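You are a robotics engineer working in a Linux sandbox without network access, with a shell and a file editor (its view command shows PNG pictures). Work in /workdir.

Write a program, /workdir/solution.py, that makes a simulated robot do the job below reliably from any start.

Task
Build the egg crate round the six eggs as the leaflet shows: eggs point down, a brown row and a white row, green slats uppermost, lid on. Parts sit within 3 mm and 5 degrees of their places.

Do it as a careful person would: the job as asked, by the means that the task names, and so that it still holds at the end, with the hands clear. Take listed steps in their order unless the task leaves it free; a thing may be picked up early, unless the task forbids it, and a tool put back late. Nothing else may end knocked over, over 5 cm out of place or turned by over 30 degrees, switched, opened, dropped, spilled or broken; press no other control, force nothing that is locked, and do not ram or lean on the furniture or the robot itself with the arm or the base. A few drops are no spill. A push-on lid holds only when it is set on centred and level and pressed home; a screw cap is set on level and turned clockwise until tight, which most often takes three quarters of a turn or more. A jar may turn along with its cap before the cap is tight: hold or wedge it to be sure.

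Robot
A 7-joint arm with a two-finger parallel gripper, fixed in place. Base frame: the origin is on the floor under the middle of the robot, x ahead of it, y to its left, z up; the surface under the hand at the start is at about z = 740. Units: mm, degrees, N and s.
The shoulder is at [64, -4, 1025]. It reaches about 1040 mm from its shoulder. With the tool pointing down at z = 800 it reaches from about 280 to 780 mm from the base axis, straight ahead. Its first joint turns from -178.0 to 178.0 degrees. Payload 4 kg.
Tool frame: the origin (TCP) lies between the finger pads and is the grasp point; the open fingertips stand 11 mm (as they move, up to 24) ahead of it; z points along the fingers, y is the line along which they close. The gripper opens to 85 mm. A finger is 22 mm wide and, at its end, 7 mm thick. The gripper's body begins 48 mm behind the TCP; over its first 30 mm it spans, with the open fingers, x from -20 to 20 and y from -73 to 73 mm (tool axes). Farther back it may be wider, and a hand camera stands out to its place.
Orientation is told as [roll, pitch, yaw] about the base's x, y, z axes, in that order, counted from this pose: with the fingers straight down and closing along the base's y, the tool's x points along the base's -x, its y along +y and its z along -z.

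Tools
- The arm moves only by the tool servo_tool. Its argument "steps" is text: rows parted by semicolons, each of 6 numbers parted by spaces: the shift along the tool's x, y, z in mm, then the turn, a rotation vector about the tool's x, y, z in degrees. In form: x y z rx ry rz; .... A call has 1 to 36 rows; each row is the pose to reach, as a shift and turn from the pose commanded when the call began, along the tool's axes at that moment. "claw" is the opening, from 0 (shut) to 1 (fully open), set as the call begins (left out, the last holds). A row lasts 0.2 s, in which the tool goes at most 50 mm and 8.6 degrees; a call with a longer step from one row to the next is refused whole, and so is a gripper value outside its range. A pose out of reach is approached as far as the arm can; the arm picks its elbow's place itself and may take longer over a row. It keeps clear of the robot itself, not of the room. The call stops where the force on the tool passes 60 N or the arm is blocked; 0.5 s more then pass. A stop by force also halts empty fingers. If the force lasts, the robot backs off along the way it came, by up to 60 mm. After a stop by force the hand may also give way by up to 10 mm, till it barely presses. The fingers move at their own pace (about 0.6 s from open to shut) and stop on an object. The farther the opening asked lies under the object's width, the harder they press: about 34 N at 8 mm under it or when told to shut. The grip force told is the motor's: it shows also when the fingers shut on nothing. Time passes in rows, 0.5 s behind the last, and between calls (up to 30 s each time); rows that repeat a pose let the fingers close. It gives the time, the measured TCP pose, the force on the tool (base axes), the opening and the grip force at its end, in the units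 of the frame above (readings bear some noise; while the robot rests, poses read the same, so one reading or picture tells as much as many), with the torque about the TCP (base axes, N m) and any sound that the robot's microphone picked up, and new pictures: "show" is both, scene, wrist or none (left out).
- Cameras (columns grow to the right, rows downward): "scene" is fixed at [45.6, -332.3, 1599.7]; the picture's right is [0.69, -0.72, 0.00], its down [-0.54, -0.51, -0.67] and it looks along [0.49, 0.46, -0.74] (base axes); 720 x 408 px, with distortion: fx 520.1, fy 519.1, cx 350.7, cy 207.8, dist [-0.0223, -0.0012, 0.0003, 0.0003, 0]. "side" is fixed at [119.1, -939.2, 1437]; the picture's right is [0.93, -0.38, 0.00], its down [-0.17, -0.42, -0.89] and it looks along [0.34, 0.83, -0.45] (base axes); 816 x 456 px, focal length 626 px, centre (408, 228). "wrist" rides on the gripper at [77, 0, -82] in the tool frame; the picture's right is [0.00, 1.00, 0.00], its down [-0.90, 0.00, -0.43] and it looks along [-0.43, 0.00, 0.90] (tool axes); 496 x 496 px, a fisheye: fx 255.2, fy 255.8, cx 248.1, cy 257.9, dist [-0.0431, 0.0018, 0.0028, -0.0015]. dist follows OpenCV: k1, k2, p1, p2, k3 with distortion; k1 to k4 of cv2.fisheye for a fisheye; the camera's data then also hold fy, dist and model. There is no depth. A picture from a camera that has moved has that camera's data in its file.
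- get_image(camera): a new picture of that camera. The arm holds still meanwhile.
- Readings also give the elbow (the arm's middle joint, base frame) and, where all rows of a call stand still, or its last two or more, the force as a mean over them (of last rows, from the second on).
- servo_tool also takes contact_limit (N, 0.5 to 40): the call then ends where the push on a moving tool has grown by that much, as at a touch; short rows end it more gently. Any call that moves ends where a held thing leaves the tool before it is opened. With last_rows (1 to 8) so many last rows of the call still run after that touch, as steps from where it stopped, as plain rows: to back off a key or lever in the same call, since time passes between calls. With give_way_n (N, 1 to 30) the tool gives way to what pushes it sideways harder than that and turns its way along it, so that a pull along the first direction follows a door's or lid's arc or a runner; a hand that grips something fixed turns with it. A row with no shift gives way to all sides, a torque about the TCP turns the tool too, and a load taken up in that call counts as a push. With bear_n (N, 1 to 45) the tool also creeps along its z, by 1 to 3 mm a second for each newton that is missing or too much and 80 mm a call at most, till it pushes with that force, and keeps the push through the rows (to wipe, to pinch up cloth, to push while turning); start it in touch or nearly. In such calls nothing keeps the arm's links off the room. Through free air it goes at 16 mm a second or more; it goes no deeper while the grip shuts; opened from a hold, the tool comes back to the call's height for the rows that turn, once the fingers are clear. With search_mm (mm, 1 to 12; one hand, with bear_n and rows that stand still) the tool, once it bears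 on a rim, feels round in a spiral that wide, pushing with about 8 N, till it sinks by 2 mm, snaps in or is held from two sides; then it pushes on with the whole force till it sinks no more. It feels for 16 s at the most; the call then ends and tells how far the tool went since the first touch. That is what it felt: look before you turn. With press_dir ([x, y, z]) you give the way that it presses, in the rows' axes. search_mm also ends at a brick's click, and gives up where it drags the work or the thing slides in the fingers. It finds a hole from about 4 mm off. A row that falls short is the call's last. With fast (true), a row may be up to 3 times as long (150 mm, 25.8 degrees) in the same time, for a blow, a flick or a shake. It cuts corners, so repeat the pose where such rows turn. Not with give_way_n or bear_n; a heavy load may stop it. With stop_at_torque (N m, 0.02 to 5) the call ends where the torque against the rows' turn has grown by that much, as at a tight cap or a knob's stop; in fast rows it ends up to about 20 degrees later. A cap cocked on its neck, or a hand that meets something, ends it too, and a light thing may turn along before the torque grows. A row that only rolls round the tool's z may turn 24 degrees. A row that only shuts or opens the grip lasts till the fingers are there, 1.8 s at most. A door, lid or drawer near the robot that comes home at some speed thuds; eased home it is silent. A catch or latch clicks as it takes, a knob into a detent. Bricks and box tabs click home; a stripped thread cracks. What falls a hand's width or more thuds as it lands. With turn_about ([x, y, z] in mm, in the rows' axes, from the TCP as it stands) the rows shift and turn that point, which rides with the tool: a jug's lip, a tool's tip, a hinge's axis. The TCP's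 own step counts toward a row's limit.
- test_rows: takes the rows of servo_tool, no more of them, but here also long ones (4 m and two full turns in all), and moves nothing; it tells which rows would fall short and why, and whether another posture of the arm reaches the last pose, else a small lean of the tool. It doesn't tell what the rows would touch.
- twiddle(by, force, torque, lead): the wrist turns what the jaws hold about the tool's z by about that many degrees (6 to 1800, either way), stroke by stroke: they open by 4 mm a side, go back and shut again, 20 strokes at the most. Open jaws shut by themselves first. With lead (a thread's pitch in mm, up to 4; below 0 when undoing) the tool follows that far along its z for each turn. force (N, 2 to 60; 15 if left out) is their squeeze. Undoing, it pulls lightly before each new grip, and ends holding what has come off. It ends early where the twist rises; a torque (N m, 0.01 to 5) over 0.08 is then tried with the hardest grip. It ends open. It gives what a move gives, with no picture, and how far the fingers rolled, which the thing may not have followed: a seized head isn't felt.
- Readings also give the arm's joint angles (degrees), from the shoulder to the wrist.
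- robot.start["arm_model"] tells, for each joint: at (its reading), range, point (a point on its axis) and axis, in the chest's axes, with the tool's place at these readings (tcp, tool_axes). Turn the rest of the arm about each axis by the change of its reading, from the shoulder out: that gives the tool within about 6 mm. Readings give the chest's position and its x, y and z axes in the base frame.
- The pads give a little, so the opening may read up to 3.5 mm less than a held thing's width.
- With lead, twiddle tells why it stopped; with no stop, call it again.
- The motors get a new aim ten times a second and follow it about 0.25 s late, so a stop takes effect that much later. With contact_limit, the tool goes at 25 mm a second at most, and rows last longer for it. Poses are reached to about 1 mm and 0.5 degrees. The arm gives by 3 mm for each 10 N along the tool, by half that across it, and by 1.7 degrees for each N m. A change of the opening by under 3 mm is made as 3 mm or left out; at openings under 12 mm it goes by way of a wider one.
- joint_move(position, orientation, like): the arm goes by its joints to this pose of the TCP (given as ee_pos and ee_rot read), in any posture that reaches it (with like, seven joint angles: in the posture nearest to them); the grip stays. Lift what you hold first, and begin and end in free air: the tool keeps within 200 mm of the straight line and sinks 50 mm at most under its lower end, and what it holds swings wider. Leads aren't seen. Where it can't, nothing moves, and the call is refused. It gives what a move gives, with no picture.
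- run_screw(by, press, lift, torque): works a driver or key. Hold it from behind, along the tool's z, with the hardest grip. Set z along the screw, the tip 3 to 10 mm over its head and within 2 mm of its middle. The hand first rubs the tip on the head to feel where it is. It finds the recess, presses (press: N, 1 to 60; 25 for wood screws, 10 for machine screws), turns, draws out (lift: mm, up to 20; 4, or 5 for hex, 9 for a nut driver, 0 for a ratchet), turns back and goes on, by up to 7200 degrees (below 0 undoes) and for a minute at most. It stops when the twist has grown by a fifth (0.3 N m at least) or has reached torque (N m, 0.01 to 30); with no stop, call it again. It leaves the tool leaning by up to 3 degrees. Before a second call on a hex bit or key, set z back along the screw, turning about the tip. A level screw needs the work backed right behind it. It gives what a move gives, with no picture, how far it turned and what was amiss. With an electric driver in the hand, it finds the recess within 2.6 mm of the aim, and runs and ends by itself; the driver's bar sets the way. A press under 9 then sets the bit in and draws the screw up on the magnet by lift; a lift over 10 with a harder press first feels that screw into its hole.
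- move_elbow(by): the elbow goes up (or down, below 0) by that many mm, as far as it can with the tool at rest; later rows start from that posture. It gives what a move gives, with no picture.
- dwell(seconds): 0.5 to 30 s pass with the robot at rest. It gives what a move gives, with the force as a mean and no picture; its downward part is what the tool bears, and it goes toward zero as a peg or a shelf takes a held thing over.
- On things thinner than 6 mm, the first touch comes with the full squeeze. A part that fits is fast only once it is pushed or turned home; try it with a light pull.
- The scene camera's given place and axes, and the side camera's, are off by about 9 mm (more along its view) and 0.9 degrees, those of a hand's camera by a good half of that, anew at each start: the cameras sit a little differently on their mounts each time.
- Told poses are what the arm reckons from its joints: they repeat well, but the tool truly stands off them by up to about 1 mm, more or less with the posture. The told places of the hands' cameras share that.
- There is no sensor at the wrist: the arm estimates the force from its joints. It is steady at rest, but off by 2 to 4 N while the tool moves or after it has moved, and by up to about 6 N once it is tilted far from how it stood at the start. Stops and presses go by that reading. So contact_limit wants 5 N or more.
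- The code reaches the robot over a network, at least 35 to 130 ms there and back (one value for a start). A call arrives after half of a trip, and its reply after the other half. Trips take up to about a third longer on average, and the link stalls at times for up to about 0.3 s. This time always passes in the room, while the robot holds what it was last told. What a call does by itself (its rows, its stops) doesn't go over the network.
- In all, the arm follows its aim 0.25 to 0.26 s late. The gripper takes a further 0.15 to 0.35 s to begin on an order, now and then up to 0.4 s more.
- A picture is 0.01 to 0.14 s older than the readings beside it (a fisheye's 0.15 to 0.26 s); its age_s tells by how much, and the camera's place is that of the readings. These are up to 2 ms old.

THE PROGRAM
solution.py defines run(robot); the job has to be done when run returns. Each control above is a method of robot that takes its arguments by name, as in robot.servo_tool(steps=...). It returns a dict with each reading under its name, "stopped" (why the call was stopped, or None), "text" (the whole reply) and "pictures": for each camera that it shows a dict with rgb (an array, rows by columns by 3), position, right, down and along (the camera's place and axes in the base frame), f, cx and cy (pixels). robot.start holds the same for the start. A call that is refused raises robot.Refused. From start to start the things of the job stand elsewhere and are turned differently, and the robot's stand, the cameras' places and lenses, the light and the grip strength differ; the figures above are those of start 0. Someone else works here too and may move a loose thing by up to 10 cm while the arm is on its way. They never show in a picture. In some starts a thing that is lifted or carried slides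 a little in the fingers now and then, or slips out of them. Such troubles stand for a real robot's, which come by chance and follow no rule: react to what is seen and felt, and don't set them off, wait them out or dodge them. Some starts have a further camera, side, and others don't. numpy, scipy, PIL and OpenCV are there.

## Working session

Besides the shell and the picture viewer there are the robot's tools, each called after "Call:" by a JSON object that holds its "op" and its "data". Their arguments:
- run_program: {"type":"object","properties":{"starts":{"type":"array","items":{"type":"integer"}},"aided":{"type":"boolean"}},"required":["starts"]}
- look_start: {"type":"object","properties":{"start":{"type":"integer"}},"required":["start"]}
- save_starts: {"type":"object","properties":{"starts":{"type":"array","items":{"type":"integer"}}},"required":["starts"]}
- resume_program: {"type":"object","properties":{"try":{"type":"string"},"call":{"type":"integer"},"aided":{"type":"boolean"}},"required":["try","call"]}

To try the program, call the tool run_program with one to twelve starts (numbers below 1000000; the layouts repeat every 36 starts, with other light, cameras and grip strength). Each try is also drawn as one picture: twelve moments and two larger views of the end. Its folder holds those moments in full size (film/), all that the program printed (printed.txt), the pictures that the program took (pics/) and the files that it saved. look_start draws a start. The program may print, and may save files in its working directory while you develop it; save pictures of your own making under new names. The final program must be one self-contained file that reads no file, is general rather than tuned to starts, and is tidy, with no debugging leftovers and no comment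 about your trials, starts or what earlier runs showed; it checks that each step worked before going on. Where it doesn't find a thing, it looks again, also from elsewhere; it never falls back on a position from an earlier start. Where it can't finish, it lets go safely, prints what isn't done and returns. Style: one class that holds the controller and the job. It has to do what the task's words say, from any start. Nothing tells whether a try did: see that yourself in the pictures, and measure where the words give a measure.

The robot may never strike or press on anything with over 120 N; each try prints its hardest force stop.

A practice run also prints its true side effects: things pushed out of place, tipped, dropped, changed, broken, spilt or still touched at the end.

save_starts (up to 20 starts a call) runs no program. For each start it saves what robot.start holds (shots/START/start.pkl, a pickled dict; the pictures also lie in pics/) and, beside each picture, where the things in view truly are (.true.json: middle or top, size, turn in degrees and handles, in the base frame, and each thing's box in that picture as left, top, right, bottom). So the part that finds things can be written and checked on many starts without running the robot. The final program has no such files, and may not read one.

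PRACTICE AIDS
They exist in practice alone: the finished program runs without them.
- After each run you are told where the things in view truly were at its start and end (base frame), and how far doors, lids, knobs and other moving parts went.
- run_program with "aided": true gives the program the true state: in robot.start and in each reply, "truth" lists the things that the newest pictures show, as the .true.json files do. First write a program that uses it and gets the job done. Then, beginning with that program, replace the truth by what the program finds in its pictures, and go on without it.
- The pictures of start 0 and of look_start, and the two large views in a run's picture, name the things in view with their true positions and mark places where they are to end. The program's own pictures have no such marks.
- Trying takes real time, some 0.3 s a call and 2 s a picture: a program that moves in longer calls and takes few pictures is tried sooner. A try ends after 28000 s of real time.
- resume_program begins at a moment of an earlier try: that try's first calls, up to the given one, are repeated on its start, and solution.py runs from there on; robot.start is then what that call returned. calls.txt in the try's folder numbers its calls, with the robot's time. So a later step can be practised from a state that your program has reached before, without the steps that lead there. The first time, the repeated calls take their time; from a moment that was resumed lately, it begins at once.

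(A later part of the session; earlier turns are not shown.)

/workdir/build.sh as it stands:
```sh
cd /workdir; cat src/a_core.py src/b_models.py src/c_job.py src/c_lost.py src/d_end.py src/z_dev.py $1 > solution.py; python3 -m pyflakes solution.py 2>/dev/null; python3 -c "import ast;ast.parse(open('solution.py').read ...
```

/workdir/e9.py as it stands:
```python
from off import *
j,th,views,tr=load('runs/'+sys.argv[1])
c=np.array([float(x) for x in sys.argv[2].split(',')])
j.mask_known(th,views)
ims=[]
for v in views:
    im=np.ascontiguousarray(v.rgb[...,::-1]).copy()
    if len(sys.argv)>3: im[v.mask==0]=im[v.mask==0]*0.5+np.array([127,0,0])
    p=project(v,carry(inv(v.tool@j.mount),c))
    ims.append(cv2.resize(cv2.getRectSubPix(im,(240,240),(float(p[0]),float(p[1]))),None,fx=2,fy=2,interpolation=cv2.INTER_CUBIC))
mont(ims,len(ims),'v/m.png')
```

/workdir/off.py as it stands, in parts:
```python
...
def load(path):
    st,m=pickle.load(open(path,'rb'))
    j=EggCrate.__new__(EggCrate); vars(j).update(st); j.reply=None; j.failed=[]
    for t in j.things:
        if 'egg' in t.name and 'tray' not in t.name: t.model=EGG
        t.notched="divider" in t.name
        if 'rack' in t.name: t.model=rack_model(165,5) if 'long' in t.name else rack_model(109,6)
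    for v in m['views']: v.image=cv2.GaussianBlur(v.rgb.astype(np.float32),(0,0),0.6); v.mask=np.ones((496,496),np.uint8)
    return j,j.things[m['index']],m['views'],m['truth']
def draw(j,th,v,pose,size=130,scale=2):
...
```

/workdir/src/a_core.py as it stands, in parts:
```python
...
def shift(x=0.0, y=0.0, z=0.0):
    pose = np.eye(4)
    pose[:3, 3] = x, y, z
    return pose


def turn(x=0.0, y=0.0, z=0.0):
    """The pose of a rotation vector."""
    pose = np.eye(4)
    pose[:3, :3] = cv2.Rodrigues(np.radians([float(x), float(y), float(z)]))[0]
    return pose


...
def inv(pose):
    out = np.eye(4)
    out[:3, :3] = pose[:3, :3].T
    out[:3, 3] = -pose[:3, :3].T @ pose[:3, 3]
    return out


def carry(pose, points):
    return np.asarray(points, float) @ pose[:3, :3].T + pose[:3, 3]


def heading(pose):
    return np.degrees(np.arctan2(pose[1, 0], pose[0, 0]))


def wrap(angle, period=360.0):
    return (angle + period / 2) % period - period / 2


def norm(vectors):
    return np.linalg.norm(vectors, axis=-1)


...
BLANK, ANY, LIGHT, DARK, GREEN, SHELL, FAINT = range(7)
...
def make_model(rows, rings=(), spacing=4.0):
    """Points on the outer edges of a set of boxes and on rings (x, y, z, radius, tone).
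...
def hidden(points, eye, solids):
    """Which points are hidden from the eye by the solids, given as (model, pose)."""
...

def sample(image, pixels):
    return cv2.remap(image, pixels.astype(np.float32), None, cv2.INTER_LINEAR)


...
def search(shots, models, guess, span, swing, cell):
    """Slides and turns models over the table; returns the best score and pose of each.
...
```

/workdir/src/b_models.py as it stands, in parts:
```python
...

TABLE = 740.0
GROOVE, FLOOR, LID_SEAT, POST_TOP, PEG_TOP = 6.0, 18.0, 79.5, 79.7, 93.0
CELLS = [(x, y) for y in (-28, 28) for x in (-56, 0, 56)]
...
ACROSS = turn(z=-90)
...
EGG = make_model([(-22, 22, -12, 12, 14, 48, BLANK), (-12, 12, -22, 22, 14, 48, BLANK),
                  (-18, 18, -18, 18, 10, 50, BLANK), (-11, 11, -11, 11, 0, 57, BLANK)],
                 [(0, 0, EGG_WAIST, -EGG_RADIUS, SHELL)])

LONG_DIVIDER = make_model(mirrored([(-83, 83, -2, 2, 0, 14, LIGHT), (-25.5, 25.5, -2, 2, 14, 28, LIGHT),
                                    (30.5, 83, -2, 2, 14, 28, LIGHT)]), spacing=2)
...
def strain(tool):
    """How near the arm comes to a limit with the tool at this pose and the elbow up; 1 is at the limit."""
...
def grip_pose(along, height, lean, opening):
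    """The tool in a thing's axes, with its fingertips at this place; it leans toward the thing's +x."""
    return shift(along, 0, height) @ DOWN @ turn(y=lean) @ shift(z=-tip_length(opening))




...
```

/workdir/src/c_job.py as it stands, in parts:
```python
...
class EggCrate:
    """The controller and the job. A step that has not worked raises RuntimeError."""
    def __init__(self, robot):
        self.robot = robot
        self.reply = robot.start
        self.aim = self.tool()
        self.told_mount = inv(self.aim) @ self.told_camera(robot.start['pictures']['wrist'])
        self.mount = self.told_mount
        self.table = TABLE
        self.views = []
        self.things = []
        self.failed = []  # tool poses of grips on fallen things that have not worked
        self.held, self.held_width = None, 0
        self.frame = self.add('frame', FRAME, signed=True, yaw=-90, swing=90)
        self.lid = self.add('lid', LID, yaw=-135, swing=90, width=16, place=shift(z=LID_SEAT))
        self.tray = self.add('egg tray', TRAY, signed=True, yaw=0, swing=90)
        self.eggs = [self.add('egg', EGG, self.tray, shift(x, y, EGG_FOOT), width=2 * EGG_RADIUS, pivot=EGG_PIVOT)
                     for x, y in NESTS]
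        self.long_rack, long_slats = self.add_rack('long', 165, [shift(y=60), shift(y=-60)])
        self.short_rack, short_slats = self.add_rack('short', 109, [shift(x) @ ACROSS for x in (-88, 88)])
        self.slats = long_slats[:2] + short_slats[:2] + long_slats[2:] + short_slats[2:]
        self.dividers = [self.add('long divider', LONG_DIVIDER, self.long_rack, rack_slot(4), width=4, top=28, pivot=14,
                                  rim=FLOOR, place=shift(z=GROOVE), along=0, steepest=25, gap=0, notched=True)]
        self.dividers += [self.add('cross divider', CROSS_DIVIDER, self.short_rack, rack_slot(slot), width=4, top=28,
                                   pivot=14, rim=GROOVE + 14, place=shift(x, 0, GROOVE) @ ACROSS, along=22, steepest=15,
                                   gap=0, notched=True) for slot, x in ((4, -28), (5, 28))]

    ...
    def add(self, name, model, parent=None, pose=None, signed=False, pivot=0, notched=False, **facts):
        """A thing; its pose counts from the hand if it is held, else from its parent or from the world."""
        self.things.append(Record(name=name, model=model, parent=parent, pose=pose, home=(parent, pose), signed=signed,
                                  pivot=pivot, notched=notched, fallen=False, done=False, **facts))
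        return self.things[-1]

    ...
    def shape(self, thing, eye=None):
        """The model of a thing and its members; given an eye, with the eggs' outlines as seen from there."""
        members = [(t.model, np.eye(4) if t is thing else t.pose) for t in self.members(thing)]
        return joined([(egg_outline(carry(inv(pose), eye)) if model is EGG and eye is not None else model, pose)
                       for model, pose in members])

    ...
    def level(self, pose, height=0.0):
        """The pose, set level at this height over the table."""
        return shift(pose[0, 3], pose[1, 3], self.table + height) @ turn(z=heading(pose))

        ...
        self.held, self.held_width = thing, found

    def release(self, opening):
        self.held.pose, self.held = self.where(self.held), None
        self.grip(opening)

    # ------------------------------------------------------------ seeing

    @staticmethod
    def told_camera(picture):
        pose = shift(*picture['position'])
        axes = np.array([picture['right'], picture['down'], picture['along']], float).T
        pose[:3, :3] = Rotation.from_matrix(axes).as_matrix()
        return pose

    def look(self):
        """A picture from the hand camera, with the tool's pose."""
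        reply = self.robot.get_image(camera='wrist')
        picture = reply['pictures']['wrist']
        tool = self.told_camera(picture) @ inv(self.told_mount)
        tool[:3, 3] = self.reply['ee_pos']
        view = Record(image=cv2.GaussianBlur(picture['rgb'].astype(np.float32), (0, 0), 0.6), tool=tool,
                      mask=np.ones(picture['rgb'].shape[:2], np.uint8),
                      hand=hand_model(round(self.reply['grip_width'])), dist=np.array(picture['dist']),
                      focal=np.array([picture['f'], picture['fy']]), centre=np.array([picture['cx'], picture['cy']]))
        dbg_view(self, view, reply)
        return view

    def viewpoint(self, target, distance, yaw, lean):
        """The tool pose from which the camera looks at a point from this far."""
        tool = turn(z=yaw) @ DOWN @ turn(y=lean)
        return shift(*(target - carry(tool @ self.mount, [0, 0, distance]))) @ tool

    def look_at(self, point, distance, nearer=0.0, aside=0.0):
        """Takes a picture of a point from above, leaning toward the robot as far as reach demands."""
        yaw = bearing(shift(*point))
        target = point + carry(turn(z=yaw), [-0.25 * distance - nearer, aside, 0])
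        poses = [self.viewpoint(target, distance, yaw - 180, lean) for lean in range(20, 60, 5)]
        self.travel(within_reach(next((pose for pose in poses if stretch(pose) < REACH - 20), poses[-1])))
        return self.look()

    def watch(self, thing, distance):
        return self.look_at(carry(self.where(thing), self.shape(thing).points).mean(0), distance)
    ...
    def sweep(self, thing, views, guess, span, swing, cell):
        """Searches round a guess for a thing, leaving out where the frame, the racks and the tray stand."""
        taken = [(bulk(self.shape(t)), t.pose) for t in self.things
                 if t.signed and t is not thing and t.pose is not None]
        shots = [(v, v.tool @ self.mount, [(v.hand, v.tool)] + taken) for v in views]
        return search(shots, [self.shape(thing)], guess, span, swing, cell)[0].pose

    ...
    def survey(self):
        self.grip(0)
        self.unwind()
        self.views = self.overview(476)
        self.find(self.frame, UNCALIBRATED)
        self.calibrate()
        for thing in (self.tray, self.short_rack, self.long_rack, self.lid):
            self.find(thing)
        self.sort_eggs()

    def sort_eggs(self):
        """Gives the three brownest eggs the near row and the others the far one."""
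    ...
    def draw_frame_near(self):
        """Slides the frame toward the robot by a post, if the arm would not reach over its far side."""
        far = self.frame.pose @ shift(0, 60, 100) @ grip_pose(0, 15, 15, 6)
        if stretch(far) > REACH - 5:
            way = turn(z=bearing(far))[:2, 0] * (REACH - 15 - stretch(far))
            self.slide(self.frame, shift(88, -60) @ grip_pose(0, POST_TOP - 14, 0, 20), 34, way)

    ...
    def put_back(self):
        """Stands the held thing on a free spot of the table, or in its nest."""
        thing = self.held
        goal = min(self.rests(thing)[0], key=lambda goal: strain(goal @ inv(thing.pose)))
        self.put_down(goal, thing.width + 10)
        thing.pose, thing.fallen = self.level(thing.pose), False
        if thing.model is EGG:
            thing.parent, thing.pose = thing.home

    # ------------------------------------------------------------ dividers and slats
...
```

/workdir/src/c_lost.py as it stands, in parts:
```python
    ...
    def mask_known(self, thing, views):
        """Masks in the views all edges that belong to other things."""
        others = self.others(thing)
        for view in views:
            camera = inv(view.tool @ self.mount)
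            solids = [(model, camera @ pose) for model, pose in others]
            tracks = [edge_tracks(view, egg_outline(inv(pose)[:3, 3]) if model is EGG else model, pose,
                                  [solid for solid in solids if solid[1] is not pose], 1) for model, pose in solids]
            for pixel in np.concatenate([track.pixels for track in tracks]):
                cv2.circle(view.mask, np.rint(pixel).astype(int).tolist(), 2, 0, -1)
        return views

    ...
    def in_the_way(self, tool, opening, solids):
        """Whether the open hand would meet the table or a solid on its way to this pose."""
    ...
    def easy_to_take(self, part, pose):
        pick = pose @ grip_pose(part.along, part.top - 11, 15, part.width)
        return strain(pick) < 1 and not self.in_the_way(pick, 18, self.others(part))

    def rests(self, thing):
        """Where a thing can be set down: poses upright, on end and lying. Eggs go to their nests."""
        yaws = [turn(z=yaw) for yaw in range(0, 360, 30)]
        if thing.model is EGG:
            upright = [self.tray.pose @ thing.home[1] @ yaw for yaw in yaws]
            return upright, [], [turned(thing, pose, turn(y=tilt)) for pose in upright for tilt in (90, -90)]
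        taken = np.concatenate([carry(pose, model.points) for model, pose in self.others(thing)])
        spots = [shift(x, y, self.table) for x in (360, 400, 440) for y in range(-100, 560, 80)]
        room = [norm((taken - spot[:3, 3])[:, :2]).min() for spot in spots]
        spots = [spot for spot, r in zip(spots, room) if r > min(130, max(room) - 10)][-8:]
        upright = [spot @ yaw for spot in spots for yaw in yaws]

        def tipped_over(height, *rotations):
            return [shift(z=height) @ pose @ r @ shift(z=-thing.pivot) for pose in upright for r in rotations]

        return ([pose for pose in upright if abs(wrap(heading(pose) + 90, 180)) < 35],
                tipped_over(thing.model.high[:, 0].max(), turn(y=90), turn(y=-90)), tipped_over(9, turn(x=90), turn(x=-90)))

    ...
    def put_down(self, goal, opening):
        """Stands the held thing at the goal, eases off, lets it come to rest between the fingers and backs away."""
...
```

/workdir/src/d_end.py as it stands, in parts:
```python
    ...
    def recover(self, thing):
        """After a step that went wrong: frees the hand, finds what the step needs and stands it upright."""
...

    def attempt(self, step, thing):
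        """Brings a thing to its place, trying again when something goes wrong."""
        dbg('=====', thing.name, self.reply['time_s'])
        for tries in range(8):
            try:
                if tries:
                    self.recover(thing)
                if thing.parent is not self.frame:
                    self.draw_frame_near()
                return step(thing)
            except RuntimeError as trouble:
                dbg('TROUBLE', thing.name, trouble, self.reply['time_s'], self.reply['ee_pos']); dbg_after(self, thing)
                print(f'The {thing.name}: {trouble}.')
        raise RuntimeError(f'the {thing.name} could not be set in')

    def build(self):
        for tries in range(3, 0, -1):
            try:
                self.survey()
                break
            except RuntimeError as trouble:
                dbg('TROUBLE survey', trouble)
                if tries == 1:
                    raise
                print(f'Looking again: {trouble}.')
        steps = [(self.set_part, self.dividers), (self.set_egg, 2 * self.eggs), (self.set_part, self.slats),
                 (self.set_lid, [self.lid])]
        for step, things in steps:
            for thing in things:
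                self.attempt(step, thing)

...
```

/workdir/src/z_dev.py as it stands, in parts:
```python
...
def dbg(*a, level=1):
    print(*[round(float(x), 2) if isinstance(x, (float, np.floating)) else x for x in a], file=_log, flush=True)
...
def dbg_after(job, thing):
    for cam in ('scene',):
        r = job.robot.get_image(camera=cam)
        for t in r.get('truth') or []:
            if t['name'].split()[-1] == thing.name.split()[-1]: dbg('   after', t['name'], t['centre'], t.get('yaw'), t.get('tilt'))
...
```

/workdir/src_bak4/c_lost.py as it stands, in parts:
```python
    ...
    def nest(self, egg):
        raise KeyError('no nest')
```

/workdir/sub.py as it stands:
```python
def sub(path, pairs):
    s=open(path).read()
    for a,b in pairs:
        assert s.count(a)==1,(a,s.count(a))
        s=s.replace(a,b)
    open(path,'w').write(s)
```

```bash
cd /workdir; cp -r src src_bak6; python3 - <<'E'
from sub import sub
sub('src/a_core.py',[('''def sample(image, pixels):''','''def table_points(view, camera, height, every):
    """Where the rays through every so many pixels meet the table."""
    pixels = np.moveaxis(np.indices(view.mask.shape)[::-1, ::every, ::every], 0, -1) + (every - 1) / 2
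    flat = cv2.fisheye.undistortPoints((pixels - view.centre) / view.focal, np.eye(3), view.dist)
    rays = np.dstack([flat, np.ones(flat.shape[:2])]) @ camera[:3, :3].T
    return camera[:3, 3] + rays * (height - camera[2, 3]) / np.minimum(rays[..., 2:], -0.01)


def sample(image, pixels):''')])
sub('src/b_models.py',[('''LONG_DIVIDER = ''','''# The leaflet leans back from its lower edge, which is all that is looked for; steps stand in for the rest.
LEAFLET = make_model([(-217, 217, 0, 1, -1, 0, LIGHT)]
                     + [(-230, 230, y + 0.5, 150, 0, 1.73 * (y + 15), BLANK) for y in range(0, 150, 15)])

LONG_DIVIDER = '''),('''TABLE = 740.0
''','''TABLE, TABLE_DEPTH = 740.0, 555.0  # its height, and how far it extends in front of the leaflet at least
''')])
sub('src/c_job.py',[('''        self.frame = self.add('frame',''','''        self.leaflet = self.add('leaflet', LEAFLET)
        self.frame = self.add('frame','''),
('''        self.sort_eggs()

''','''        self.leaflet.pose = self.sweep(self.leaflet, self.views, shift(810, 260, self.table) @ ACROSS, 200, 12, 2.0)
        self.sort_eggs()

'''),
('''        """Stands the held thing on a free spot of the table, or in its nest."""
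        thing = self.held
        goal = min(self.rests(thing)[0], key=lambda goal: strain(goal @ inv(thing.pose)))
        self.put_down(goal, thing.width + 10)
        thing.pose, thing.fallen = self.level(thing.pose), False
        if thing.model is EGG:
            thing.parent, thing.pose = thing.home
''','''        """Sets the held thing on a free spot of the table, or in its nest; upright, if the grip allows it."""
        thing = self.held
        upright, _, lying = self.rests(thing)
        goals = [min(goals, key=lambda goal: strain(goal @ inv(thing.pose))) for goals in (upright, upright + lying)]
        stands = strain(goals[0] @ inv(thing.pose)) < 1
        self.put_down(goals[0] if stands else goals[1], self.held_width + 10)
        if stands:
            thing.parent, thing.pose = thing.home if thing.model is EGG else (None, self.level(thing.pose))
            thing.fallen = False
''')])
sub('src/c_lost.py',[('''        """Masks in the views all edges that belong to other things."""
        others = self.others(thing)
        for view in views:
            camera = inv(view.tool @ self.mount)
''','''        """Masks in the views the leaflet, the table's near edge and all edges that belong to other things."""
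        others = self.others(thing)
        for view in views:
            camera = inv(view.tool @ self.mount)
            spots = table_points(view, inv(camera), self.table, 4)
            covered = hidden(spots.reshape(-1, 3), inv(camera)[:3, 3], [(LEAFLET, self.leaflet.pose)])
            free = ~covered.reshape(spots.shape[:2]) & (carry(inv(self.leaflet.pose), spots)[..., 1] > -TABLE_DEPTH)
            view.mask = cv2.resize(cv2.erode(free.astype(np.uint8), None), view.mask.shape[::-1])
'''),
('''        pick = pose @ grip_pose(part.along, part.top - 11, 15, part.width)
        return strain(pick) < 1 and not self.in_the_way(pick, 18, self.others(part))
''','''        pick = pose @ grip_pose(part.along, part.top - 11, 15, part.width)
        return strain(pick) < 1.05 and not self.in_the_way(pick, 18, self.others(part))
'''),
('''        return ([pose for pose in upright if abs(wrap(heading(pose) + 90, 180)) < 35],
''','''        def handy(pose):
            across = pose @ turn(z=180 * (heading(pose) > 0))
            return abs(heading(across) + 90) < 35 and strain(across @ grip_pose(0, 15, 15, 6)) < 0.93

        return (list(filter(handy, upright)),
''')])
s=open('src/d_end.py').read()
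a=s.index('    def attempt('); b=s.index('        steps = [')
s=s[:a]+'''    @staticmethod
    def insist(action, tries):
        for _ in range(tries - 1):
            try:
                return action()
            except RuntimeError as trouble:
                dbg('TROUBLE again', trouble)
                print(f'Trying again, since {trouble}.')
        return action()

    def attempt(self, step, thing):
        """Brings a thing to its place, trying again when something goes wrong."""
        dbg('=====', thing.name, self.reply['time_s'])
        for _ in range(8):
            try:
                if thing.parent is not self.frame:
                    self.draw_frame_near()
                return step(thing)
            except RuntimeError as trouble:
                dbg('TROUBLE', thing.name, trouble, self.reply['time_s'], self.reply['ee_pos']); dbg_after(self, thing)
                print(f'The {thing.name}: {trouble}.')
                self.insist(lambda: self.recover(thing), 5)
        raise RuntimeError(f'the {thing.name} could not be set in')

    def build(self):
        self.insist(self.survey, 3)
'''+s[b:]
open('src/d_end.py','w').write('\n'+s.lstrip('\n'))
sub('off.py',[("    return j,j.things[m['index']]","""    th=j.things[m['index']]
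    if not hasattr(j,'leaflet'):
        import json; shots=[]
        for f in sorted(glob.glob(os.path.dirname(path)+'/pics/*wrist.png'))[1:4]:
            c=json.load(open(f[:-3]+'json')); rgb=cv2.imread(f)[...,::-1]
            v=Record(image=cv2.GaussianBlur(rgb.astype(np.float32),(0,0),0.6),mask=np.ones((496,496),np.uint8),dist=np.array(c['dist']),focal=np.array([c['f'],c['fy']]),centre=np.array([c['cx'],c['cy']]))
            shots.append((v,EggCrate.told_camera(c)@inv(j.told_mount)@j.mount,[]))
        j.leaflet=j.add('leaflet',LEAFLET); j.leaflet.pose=search(shots,[LEAFLET],shift(810,260,j.table)@ACROSS,200,12,2.0)[0].pose
    return j,j.things[m['index']]""")])
E
sh build.sh; python3 e9.py 027_start50/drop1.pkl 790,420,742 m
```

```text
(no output)
```

View /workdir/v/m.png

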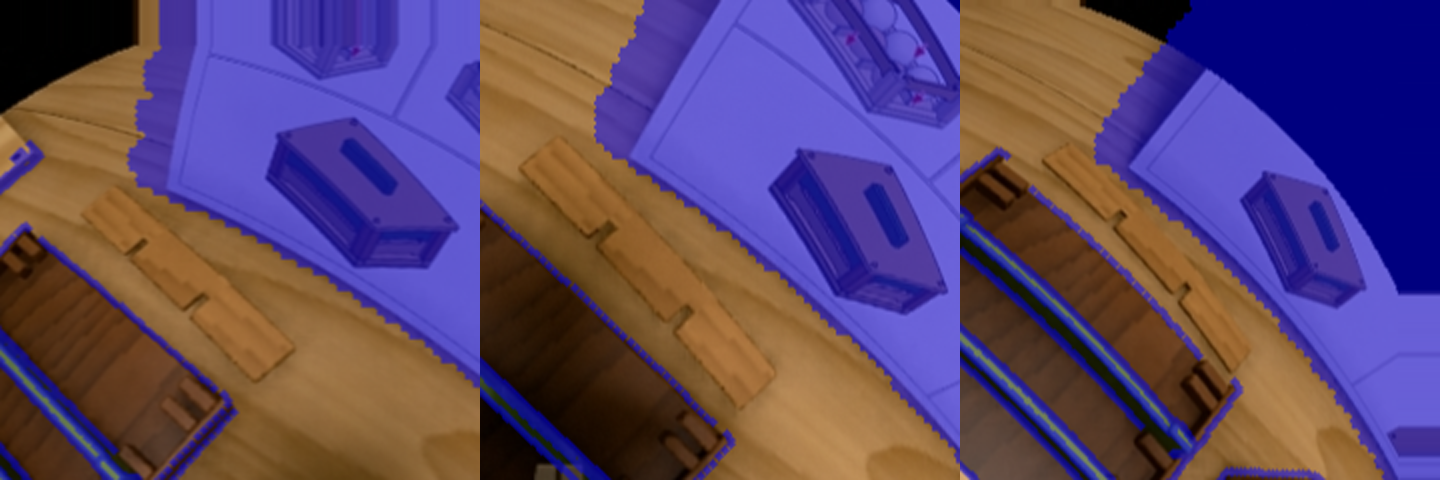

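```bash
cd /workdir; time python3 e2.py 027_start43/drop{1,2,3,13,14,15}.pkl 027_start50/drop{1,2,3,4}.pkl; grep -n -E "DROP|FOUND [^a]|TROUBLE|PLAN" runs/027_start43/dbg.txt | sed -n 18,50p | cut -c1-170
```

```text
start43/drop13 cross divider 0.79/650 [361. 237. 741.] tilt 90 p-0 | err [-0.  -0.9 -0.9] 90 T 21 16 2 edges 28/46 d0.38 (y-90 t45 s0.53) (y-60 t45 s0.92) [428. 213.] [1. 0. 0.]
start43/drop1 long divider 0.81/542 [664. 300. 771.] tilt 1 p1 | err [-0.3  0.2 -1.7] 1 T 29 15 1 faces 4/22 d0.08 (y-98 t16 s0.55) (y-90 t15 s0.53) [360. 540.] [0. 0. 1.]
start43/drop14 cross divider 0.45/32 [433. 291. 754.] tilt 110 p-27 | err [72.4 52.6 12.3] 90 T 21 7 7 edges 28/46 d0.08 (y-164 t24 s0.38) (y-60 t15 s0.50) [372. 547.] [ 0. -1.  0.]
start43/drop15 cross divider 0.49/493 [717.  97. 773.] tilt 23 p-0 | err [  65.8 -144.5   12.7] 0 T 21 14 0 faces 4/22 d0.08 (y179 t27 s0.41) (y-90 t15 s0.48) [360. 540.] [0. 0. 1.]
start43/drop2 long divider 0.84/439 [664. 302. 772.] tilt 179 p1 | err [-0.3  2.  -0.9] 1 T 30 12 2 faces 4/22 d0.08 (y-98 t46 s0.75) (y120 t45 s0.53) [367. 208.] [-1.  0.  0.]
start43/drop3 long divider 0.26/609 [735.  19. 758.] tilt 84 p-2 | err [ 19.2 -25.6  -3.6] 0 T 29 17 16 nudge [ -3. -39.   0.] tilt 0
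start50/drop1 long divider 0.78/1002 [758. 440. 741.] tilt 90 p-0 | err [ 2.   0.1 -1. ] 90 T 27 21 1 edges 28/37 d0.68 (y-103 t45 s0.80) (y120 t45 s0.53) [348. 133.] [-1.  0.  0.]
start50/drop2 long divider 0.86/749 [759. 441. 741.] tilt 90 p-0 | err [ 2.6  0.9 -1. ] 90 T 27 13 1 edges 28/37 d0.68 (y-103 t45 s0.81) (y120 t45 s0.53) [348. 133.] [-1.  0.  0.]
start50/drop3 long divider 0.82/324 [718. 455. 768.] tilt 127 p-17 | err [-37.6  15.1  25.9] 90 T 26 9 1 faces 4/22 d0.58 (y-103 t48 s0.89) (y-30 t60 s0.91) [372. 453.] [-1.  0.  0.]
start50/drop4 long divider 0.76/938 [758. 441. 741.] tilt 90 p-0 | err [ 2.1  0.6 -1. ] 90 T 28 25 1 edges 28/37 d0.68 (y-103 t45 s0.81) (y120 t45 s0.53) [348. 133.] [-1.  0.  0.]
2898:TROUBLE cross divider it is not where it lay 772.9 [416.7, 332.4, 810.0]
3215:FOUND cross divider drop9 0.63/689 [451. 268. 741.] tilt 90 pitch 0 | err [-1.6 -1.1 -0.9] tilt 90 t 792.1
3220:PLAN edges w 28/46 (yaw 150 tilt 30 cam 0.5 strain 0.85) -> (yaw 120 tilt 60 cam -0.9 strain 0.91) [348. 293. 794.] up [-1.  0.  0.] t 828.3
3237:PLAN faces w 4/22 (yaw -150 tilt 45 cam -0.7 strain 0.88) -> (yaw -60 tilt 45 cam 0.7 strain 0.82) [360. 540. 739.] up [0. 0. 1.] t 867.4
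3390:FOUND cross divider drop10 0.75/564 [361. 540. 752.] tilt 1 pitch 1 | err [ 0.5 -0.2 -2.1] tilt 0 t 914.9
3428:DROP cross divider u 0.33 [733. 100. 849.] 969.6
3430:TROUBLE cross divider dropped 971.0 [718.5, 76.4, 889.1]
3745:FOUND cross divider drop11 0.75/650 [740.  86. 761.] tilt 94 pitch -0 | err [-0.6  0.3 -1. ] tilt 90 t 989.4
3750:PLAN edges w 28/46 (yaw -108 tilt 30 cam 0.5 strain 0.68) -> (yaw 180 tilt 30 cam 0.5 strain 0.68) [360. 554. 748.] up [0. 1. 0.] t 1024.6
4075:FOUND cross divider drop12 0.73/694 [360. 541. 741.] tilt 90 pitch -0 | err [-0.6  0.1 -0.9] tilt 90 t 1075.6
4080:PLAN edges w 28/46 (yaw -180 tilt 45 cam 0.7 strain 0.82) -> (yaw -90 tilt 45 cam -0.7 strain 0.66) [346. 300. 794.] up [-1.  0.  0.] t 1112.5
4097:PLAN faces w 4/22 (yaw -180 tilt 45 cam -0.7 strain 0.65) -> (yaw -60 tilt 45 cam 0.7 strain 0.82) [360. 540. 739.] up [0. 0. 1.] t 1153.5
4101:TROUBLE cross divider it is not where it lay 1159.8 [396.4, 298.8, 809.3]
4534:FOUND cross divider drop13 0.20/462 [231. 426. 848.] tilt 37 pitch -14 | err [-130.   187.6  105.8] tilt 90 t 1215.8
4826:FOUND cross divider drop14 0.57/614 [835. 135. 771.] tilt 25 pitch -1 | err [ 183.7 -106.    10.6] tilt 0 t 1269.0
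4831:PLAN faces w 4/22 (yaw 93 tilt 29 cam -0.2 strain 0.66) -> (yaw -120 tilt 15 cam -0.3 strain 0.09) [360. 300. 739.] up [0. 0. 1.] t 1305.1
4837:TROUBLE cross divider the fingers missed it 1318.2 [827.8, 126.4, 788.3]
5151:FOUND cross divider drop15 0.57/613 [836. 139. 769.] tilt 25 pitch -1 | err [ 184.6 -101.5    8.7] tilt 0 t 1335.4
5156:PLAN faces w 4/22 (yaw 93 tilt 29 cam -0.2 strain 0.67) -> (yaw -120 tilt 15 cam -0.3 strain 0.15) [360. 300. 739.] up [0. 0. 1.] t 1371.4
5162:TROUBLE cross divider the fingers missed it 1384.3 [827.4, 155.2, 787.7]
5476:FOUND cross divider drop16 0.57/602 [835. 140. 769.] tilt 25 pitch -1 | err [ 184.1 -100.7    9. ] tilt 0 t 1401.6
5481:PLAN faces w 4/22 (yaw -87 tilt 25 cam 0.0 strain 0.67) -> (yaw -120 tilt 0 cam 0.0 strain 0.61) [360. 300. 739.] up [0. 0. 1.] t 1437.6
5487:TROUBLE cross divider the fingers missed it 1450.8 [829.3, 128.4, 785.4]
5801:FOUND cross divider drop17 0.59/620 [846. 109. 758.] tilt 25 pitch -0 | err [ 195.1 -131.9   -1.5] tilt 0 t 1469.3
5806:PLAN faces w 4/22 (yaw -87 tilt 25 cam 0.0 strain 0.69) -> (yaw -120 tilt 0 cam 0.0 strain 0.61) [360. 300. 739.] up [0. 0. 1.] t 1505.3
5812:TROUBLE cross divider the fingers missed it 1518.2 [840.8, 97.4, 774.8]
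6126:FOUND cross divider drop18 0.56/600 [847. 130. 757.] tilt 26 pitch 0 | err [ 196.1 -110.5   -2.9] tilt 0 t 1536.7
6131:PLAN faces w 4/22 (yaw 93 tilt 30 cam -0.2 strain 0.69) -> (yaw -120 tilt 15 cam -0.3 strain 0.09) [360. 300. 739.] up [0. 0. 1.] t 1572.7
6137:TROUBLE cross divider the fingers missed it 1585.7 [837.8, 121.9, 775.7]
6451:FOUND cross divider drop19 0.57/599 [848. 125. 757.] tilt 25 pitch 0 | err [ 197.2 -116.3   -3.4] tilt 0 t 1602.9
6456:PLAN faces w 4/22 (yaw -87 tilt 25 cam -0.0 strain 0.71) -> (yaw -120 tilt 0 cam 0.0 strain 0.61) [360. 300. 739.] up [0. 0. 1.] t 1638.9
6463:TROUBLE cross divider the fingers missed it 1651.7 [841.7, 112.5, 780.1]
6479:DROP brown egg u 0.12 [680. -23. 840.] 1670.0
real	4m2.276s
user	7m23.375s
sys	0m1.816s
```

```bash
cd /workdir; grep -h "^FOUND [^a]" runs/02[4-7]*/dbg.txt | python3 -c "
import sys,re,numpy as np
from collections import defaultdict
R=defaultdict(list)
for l in sys.stdin:
    m=re.search(r'FOUND (.*) drop\d+ ([\d.]+)/(\d+) \[(.*?)\].*err \[(.*?)\]',l); e=np.linalg.norm([float(x) for x in m[5].split()]); p=[float(x) for x in m[4].split()]
    if e>8 and p[0]>775: continue
    R[m[1].split()[-1],e<8].append((float(m[2]),int(m[3]),round(e)))
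for k in sorted(R): print(k,len(R[k]),sorted(R[k])[:14] if k[1] else sorted(R[k])[::-1][:14])
"
```

```text
('divider', np.False_) 3 [(0.48, 583, 23), (0.44, 842, 420), (0.2, 462, 252)]
('divider', np.True_) 85 [(0.63, 689, 2), (0.65, 695, 1), (0.66, 829, 2), (0.67, 844, 2), (0.68, 819, 2), (0.69, 816, 2), (0.69, 820, 2), (0.69, 824, 2), (0.69, 852, 3), (0.7, 818, 2), (0.7, 818, 2), (0.7, 818, 2), (0.7, 822, 1), (0.7, 856, 3)]
('egg', np.False_) 13 [(0.97, 143, 76), (0.96, 161, 400), (0.96, 159, 276), (0.95, 151, 122), (0.95, 145, 391), (0.91, 148, 347), (0.9, 165, 331), (0.88, 161, 231), (0.84, 143, 363), (0.79, 97, 129), (0.33, 123, 267), (0.26, 101, 104), (0.24, 144, 213)]
('egg', np.True_) 30 [(0.7, 148, 2), (0.78, 150, 6), (0.79, 98, 2), (0.79, 118, 2), (0.81, 107, 0), (0.82, 107, 2), (0.84, 162, 1), (0.86, 100, 3), (0.86, 105, 3), (0.87, 97, 1), (0.87, 98, 2), (0.88, 157, 2), (0.88, 163, 1), (0.89, 155, 1)]
('slat', np.False_) 28 [(0.69, 673, 26), (0.69, 668, 27), (0.68, 678, 27), (0.68, 674, 25), (0.68, 672, 26), (0.68, 672, 26), (0.67, 670, 26), (0.67, 670, 26), (0.67, 670, 26), (0.67, 669, 26), (0.67, 638, 28), (0.66, 687, 28), (0.66, 685, 26), (0.66, 669, 26)]
('slat', np.True_) 176 [(0.44, 659, 5), (0.51, 472, 3), (0.54, 470, 5), (0.57, 514, 2), (0.58, 480, 0), (0.59, 463, 3), (0.6, 514, 1), (0.61, 459, 2), (0.63, 456, 2), (0.63, 460, 2), (0.63, 514, 1), (0.65, 675, 1), (0.65, 854, 3), (0.67, 460, 2)]
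```

```bash
cd /workdir; grep  "^FOUND [^a]" runs/02[4-7]*/dbg.txt | python3 -c "
import sys,re,numpy as np
n={}
for l in sys.stdin:
    m=re.search(r'FOUND (.*) drop\d+ ([\d.]+)/(\d+) \[(.*?)\].*err \[(.*?)\]',l); e=np.linalg.norm([float(x) for x in m[5].split()]); p=[float(x) for x in m[4].split()]
    if e>8 and p[0]<=775:
        k=l[:22]+m[1]; n[k]=n.get(k,0)+1
        if n[k]<4: print(l[5:].strip().replace('/dbg.txt:FOUND',''))
"
```

```text
026_start37 brown egg drop5 0.26/101 [590.  27. 877.] tilt 136 pitch 44 | err [-21.4   3.3 102.1] tilt 20 t 615.2
026_start37 brown egg drop7 0.33/123 [584. 561. 807.] tilt 26 pitch -17 | err [ -4.4 265.4  30.5] tilt 1 t 651.8
026_start37 brown egg drop8 0.24/144 [603. 508. 787.] tilt 82 pitch -77 | err [ 15.1 212.4  10.5] tilt 1 t 664.9
026_start37 white egg drop12 0.88/161 [665. -28. 790.] tilt 6 pitch -6 | err [  89.4 -213.    14.6] tilt 0 t 957.3
026_start37 white egg drop13 0.95/145 [ 690. -189.  777.] tilt 10 pitch 10 | err [ 114.5 -373.8    1.8] tilt 0 t 1008.2
026_start39 white egg drop12 0.95/151 [717. 160. 763.] tilt 101 pitch -79 | err [110.  -51.4 -13. ] tilt 1 t 945.2
026_start39 white egg drop13 0.96/161 [ 728. -170.  776.] tilt 85 pitch -80 | err [ 122.3 -381.1   -0.3] tilt 1 t 1000.9
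027_start41 cross divider drop59 0.48/583 [363. 138. 763.] tilt 13 pitch -1 | err [-9.1  6.  20.7] tilt 90 t 3559.5
027_start41 white egg drop73 0.90/165 [ 512. -147.  787.] tilt 3 pitch 2 | err [ -58.7 -325.3   11.8] tilt 0 t 4516.7
027_start41 white egg drop74 0.96/159 [530. -95. 777.] tilt 104 pitch -73 | err [ -41.1 -273.4    1.7] tilt 0 t 4555.1
027_start41 white egg drop75 0.91/148 [ 508. -163.  777.] tilt 9 pitch 6 | err [ -63.3 -340.9    1.8] tilt 0 t 4620.9
027_start41 short plain slat drop138 0.67/638 [557. 423. 763.] tilt 83 pitch 5 | err [  3.5 -27.8   3.8] tilt 94 t 9249.6
027_start41 short plain slat drop139 0.66/685 [552. 477. 758.] tilt 84 pitch 5 | err [-0.8 25.6 -0.9] tilt 94 t 9317.2
027_start41 short plain slat drop140 0.64/672 [552. 477. 758.] tilt 83 pitch 5 | err [-1.3 26.2 -0.9] tilt 94 t 9385.9
027_start43 cross divider drop13 0.20/462 [231. 426. 848.] tilt 37 pitch -14 | err [-130.   187.6  105.8] tilt 90 t 1215.8
027_start48 white egg drop12 0.97/143 [ 619. -195.  776.] tilt 4 pitch 1 | err [75.6 -0.8  0.1] tilt 6 t 1292.1
027_start50 long divider drop3 0.44/842 [601. 825. 806.] tilt 57 pitch -0 | err [-155.1  385.2   64.4] tilt 90 t 313.1
```

```bash
cd /workdir; python3 e9.py 027_start41/drop139.pkl 553,451,759; cp v/m.png v/m1.png; python3 e2.py 027_start41/drop139.pkl;  python3 -c "
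import cv2,numpy as np
a=cv2.imread('v/m1.png'); b=cv2.imread('v/m.png')[:400,:400]; b=cv2.resize(b,(480,480)); cv2.imwrite('v/m.png',np.hstack([a,b]))"; grep -n -E "DROP|FOUND [^a]|TROUBLE|PLAN|NUDGE" runs/027_start41/dbg.txt | grep -A8 -B2 drop138 | cut -c1-170
```

```text
start41/drop139 short plain slat 0.66/685 [552. 477. 758.] tilt 84 p5 | err [-0.8 25.6 -0.9] 94 T 21 16 2 nudge [-14.  -1.   0.] tilt 0
32721:PLAN edges w 22/40 (yaw 179 tilt 30 cam -0.5 strain 0.25) -> (yaw 180 tilt 30 cam -0.5 strain 0.24) [360. 125. 748.] up [ 0. -1.  0.] t 9129.6
33043:FOUND short plain slat drop137 0.44/659 [360. 140. 742.] tilt 90 pitch 0 | err [ 1.3 -1.  -4.9] tilt 90 t 9171.3
33331:FOUND short plain slat drop138 0.67/638 [557. 423. 763.] tilt 83 pitch 5 | err [  3.5 -27.8   3.8] tilt 94 t 9249.6
33336:NUDGE [-13.95  -1.19   0.  ] tilt 0.0
33647:FOUND short plain slat drop139 0.66/685 [552. 477. 758.] tilt 84 pitch 5 | err [-0.8 25.6 -0.9] tilt 94 t 9317.2
33652:NUDGE [-13.95  -1.14   0.  ] tilt 0.0
33963:FOUND short plain slat drop140 0.64/672 [552. 477. 758.] tilt 83 pitch 5 | err [-1.3 26.2 -0.9] tilt 94 t 9385.9
33968:NUDGE [-13.95  -1.15   0.  ] tilt 0.0
34279:FOUND short plain slat drop141 0.63/669 [552. 477. 758.] tilt 83 pitch 4 | err [-2.3 25.9 -0.7] tilt 94 t 9454.2
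34284:NUDGE [-13.94  -1.33   0.  ] tilt 0.0
34595:FOUND short plain slat drop142 0.67/670 [551. 477. 759.] tilt 83 pitch 5 | err [-2.1 25.8 -0.4] tilt 94 t 9522.6
```

View /workdir/v/m.png

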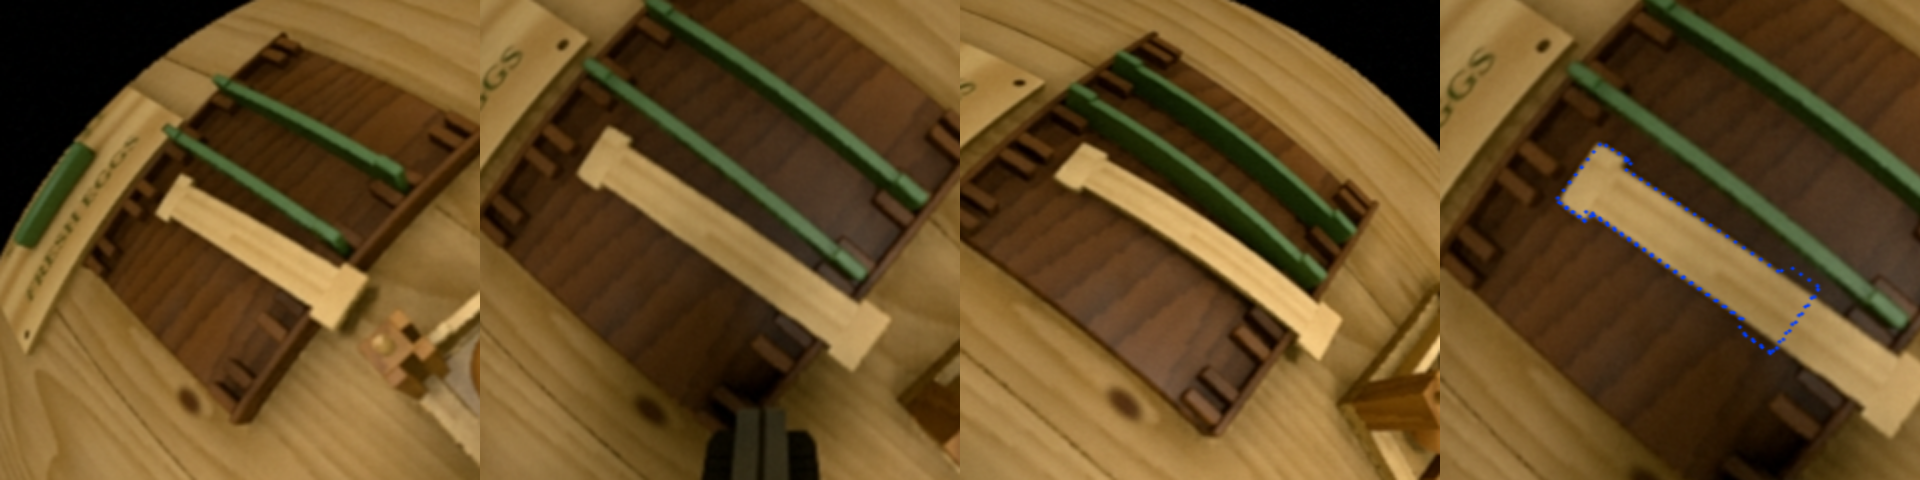

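```bash
cd /workdir; sh build.sh
```

```text
(no output)
```

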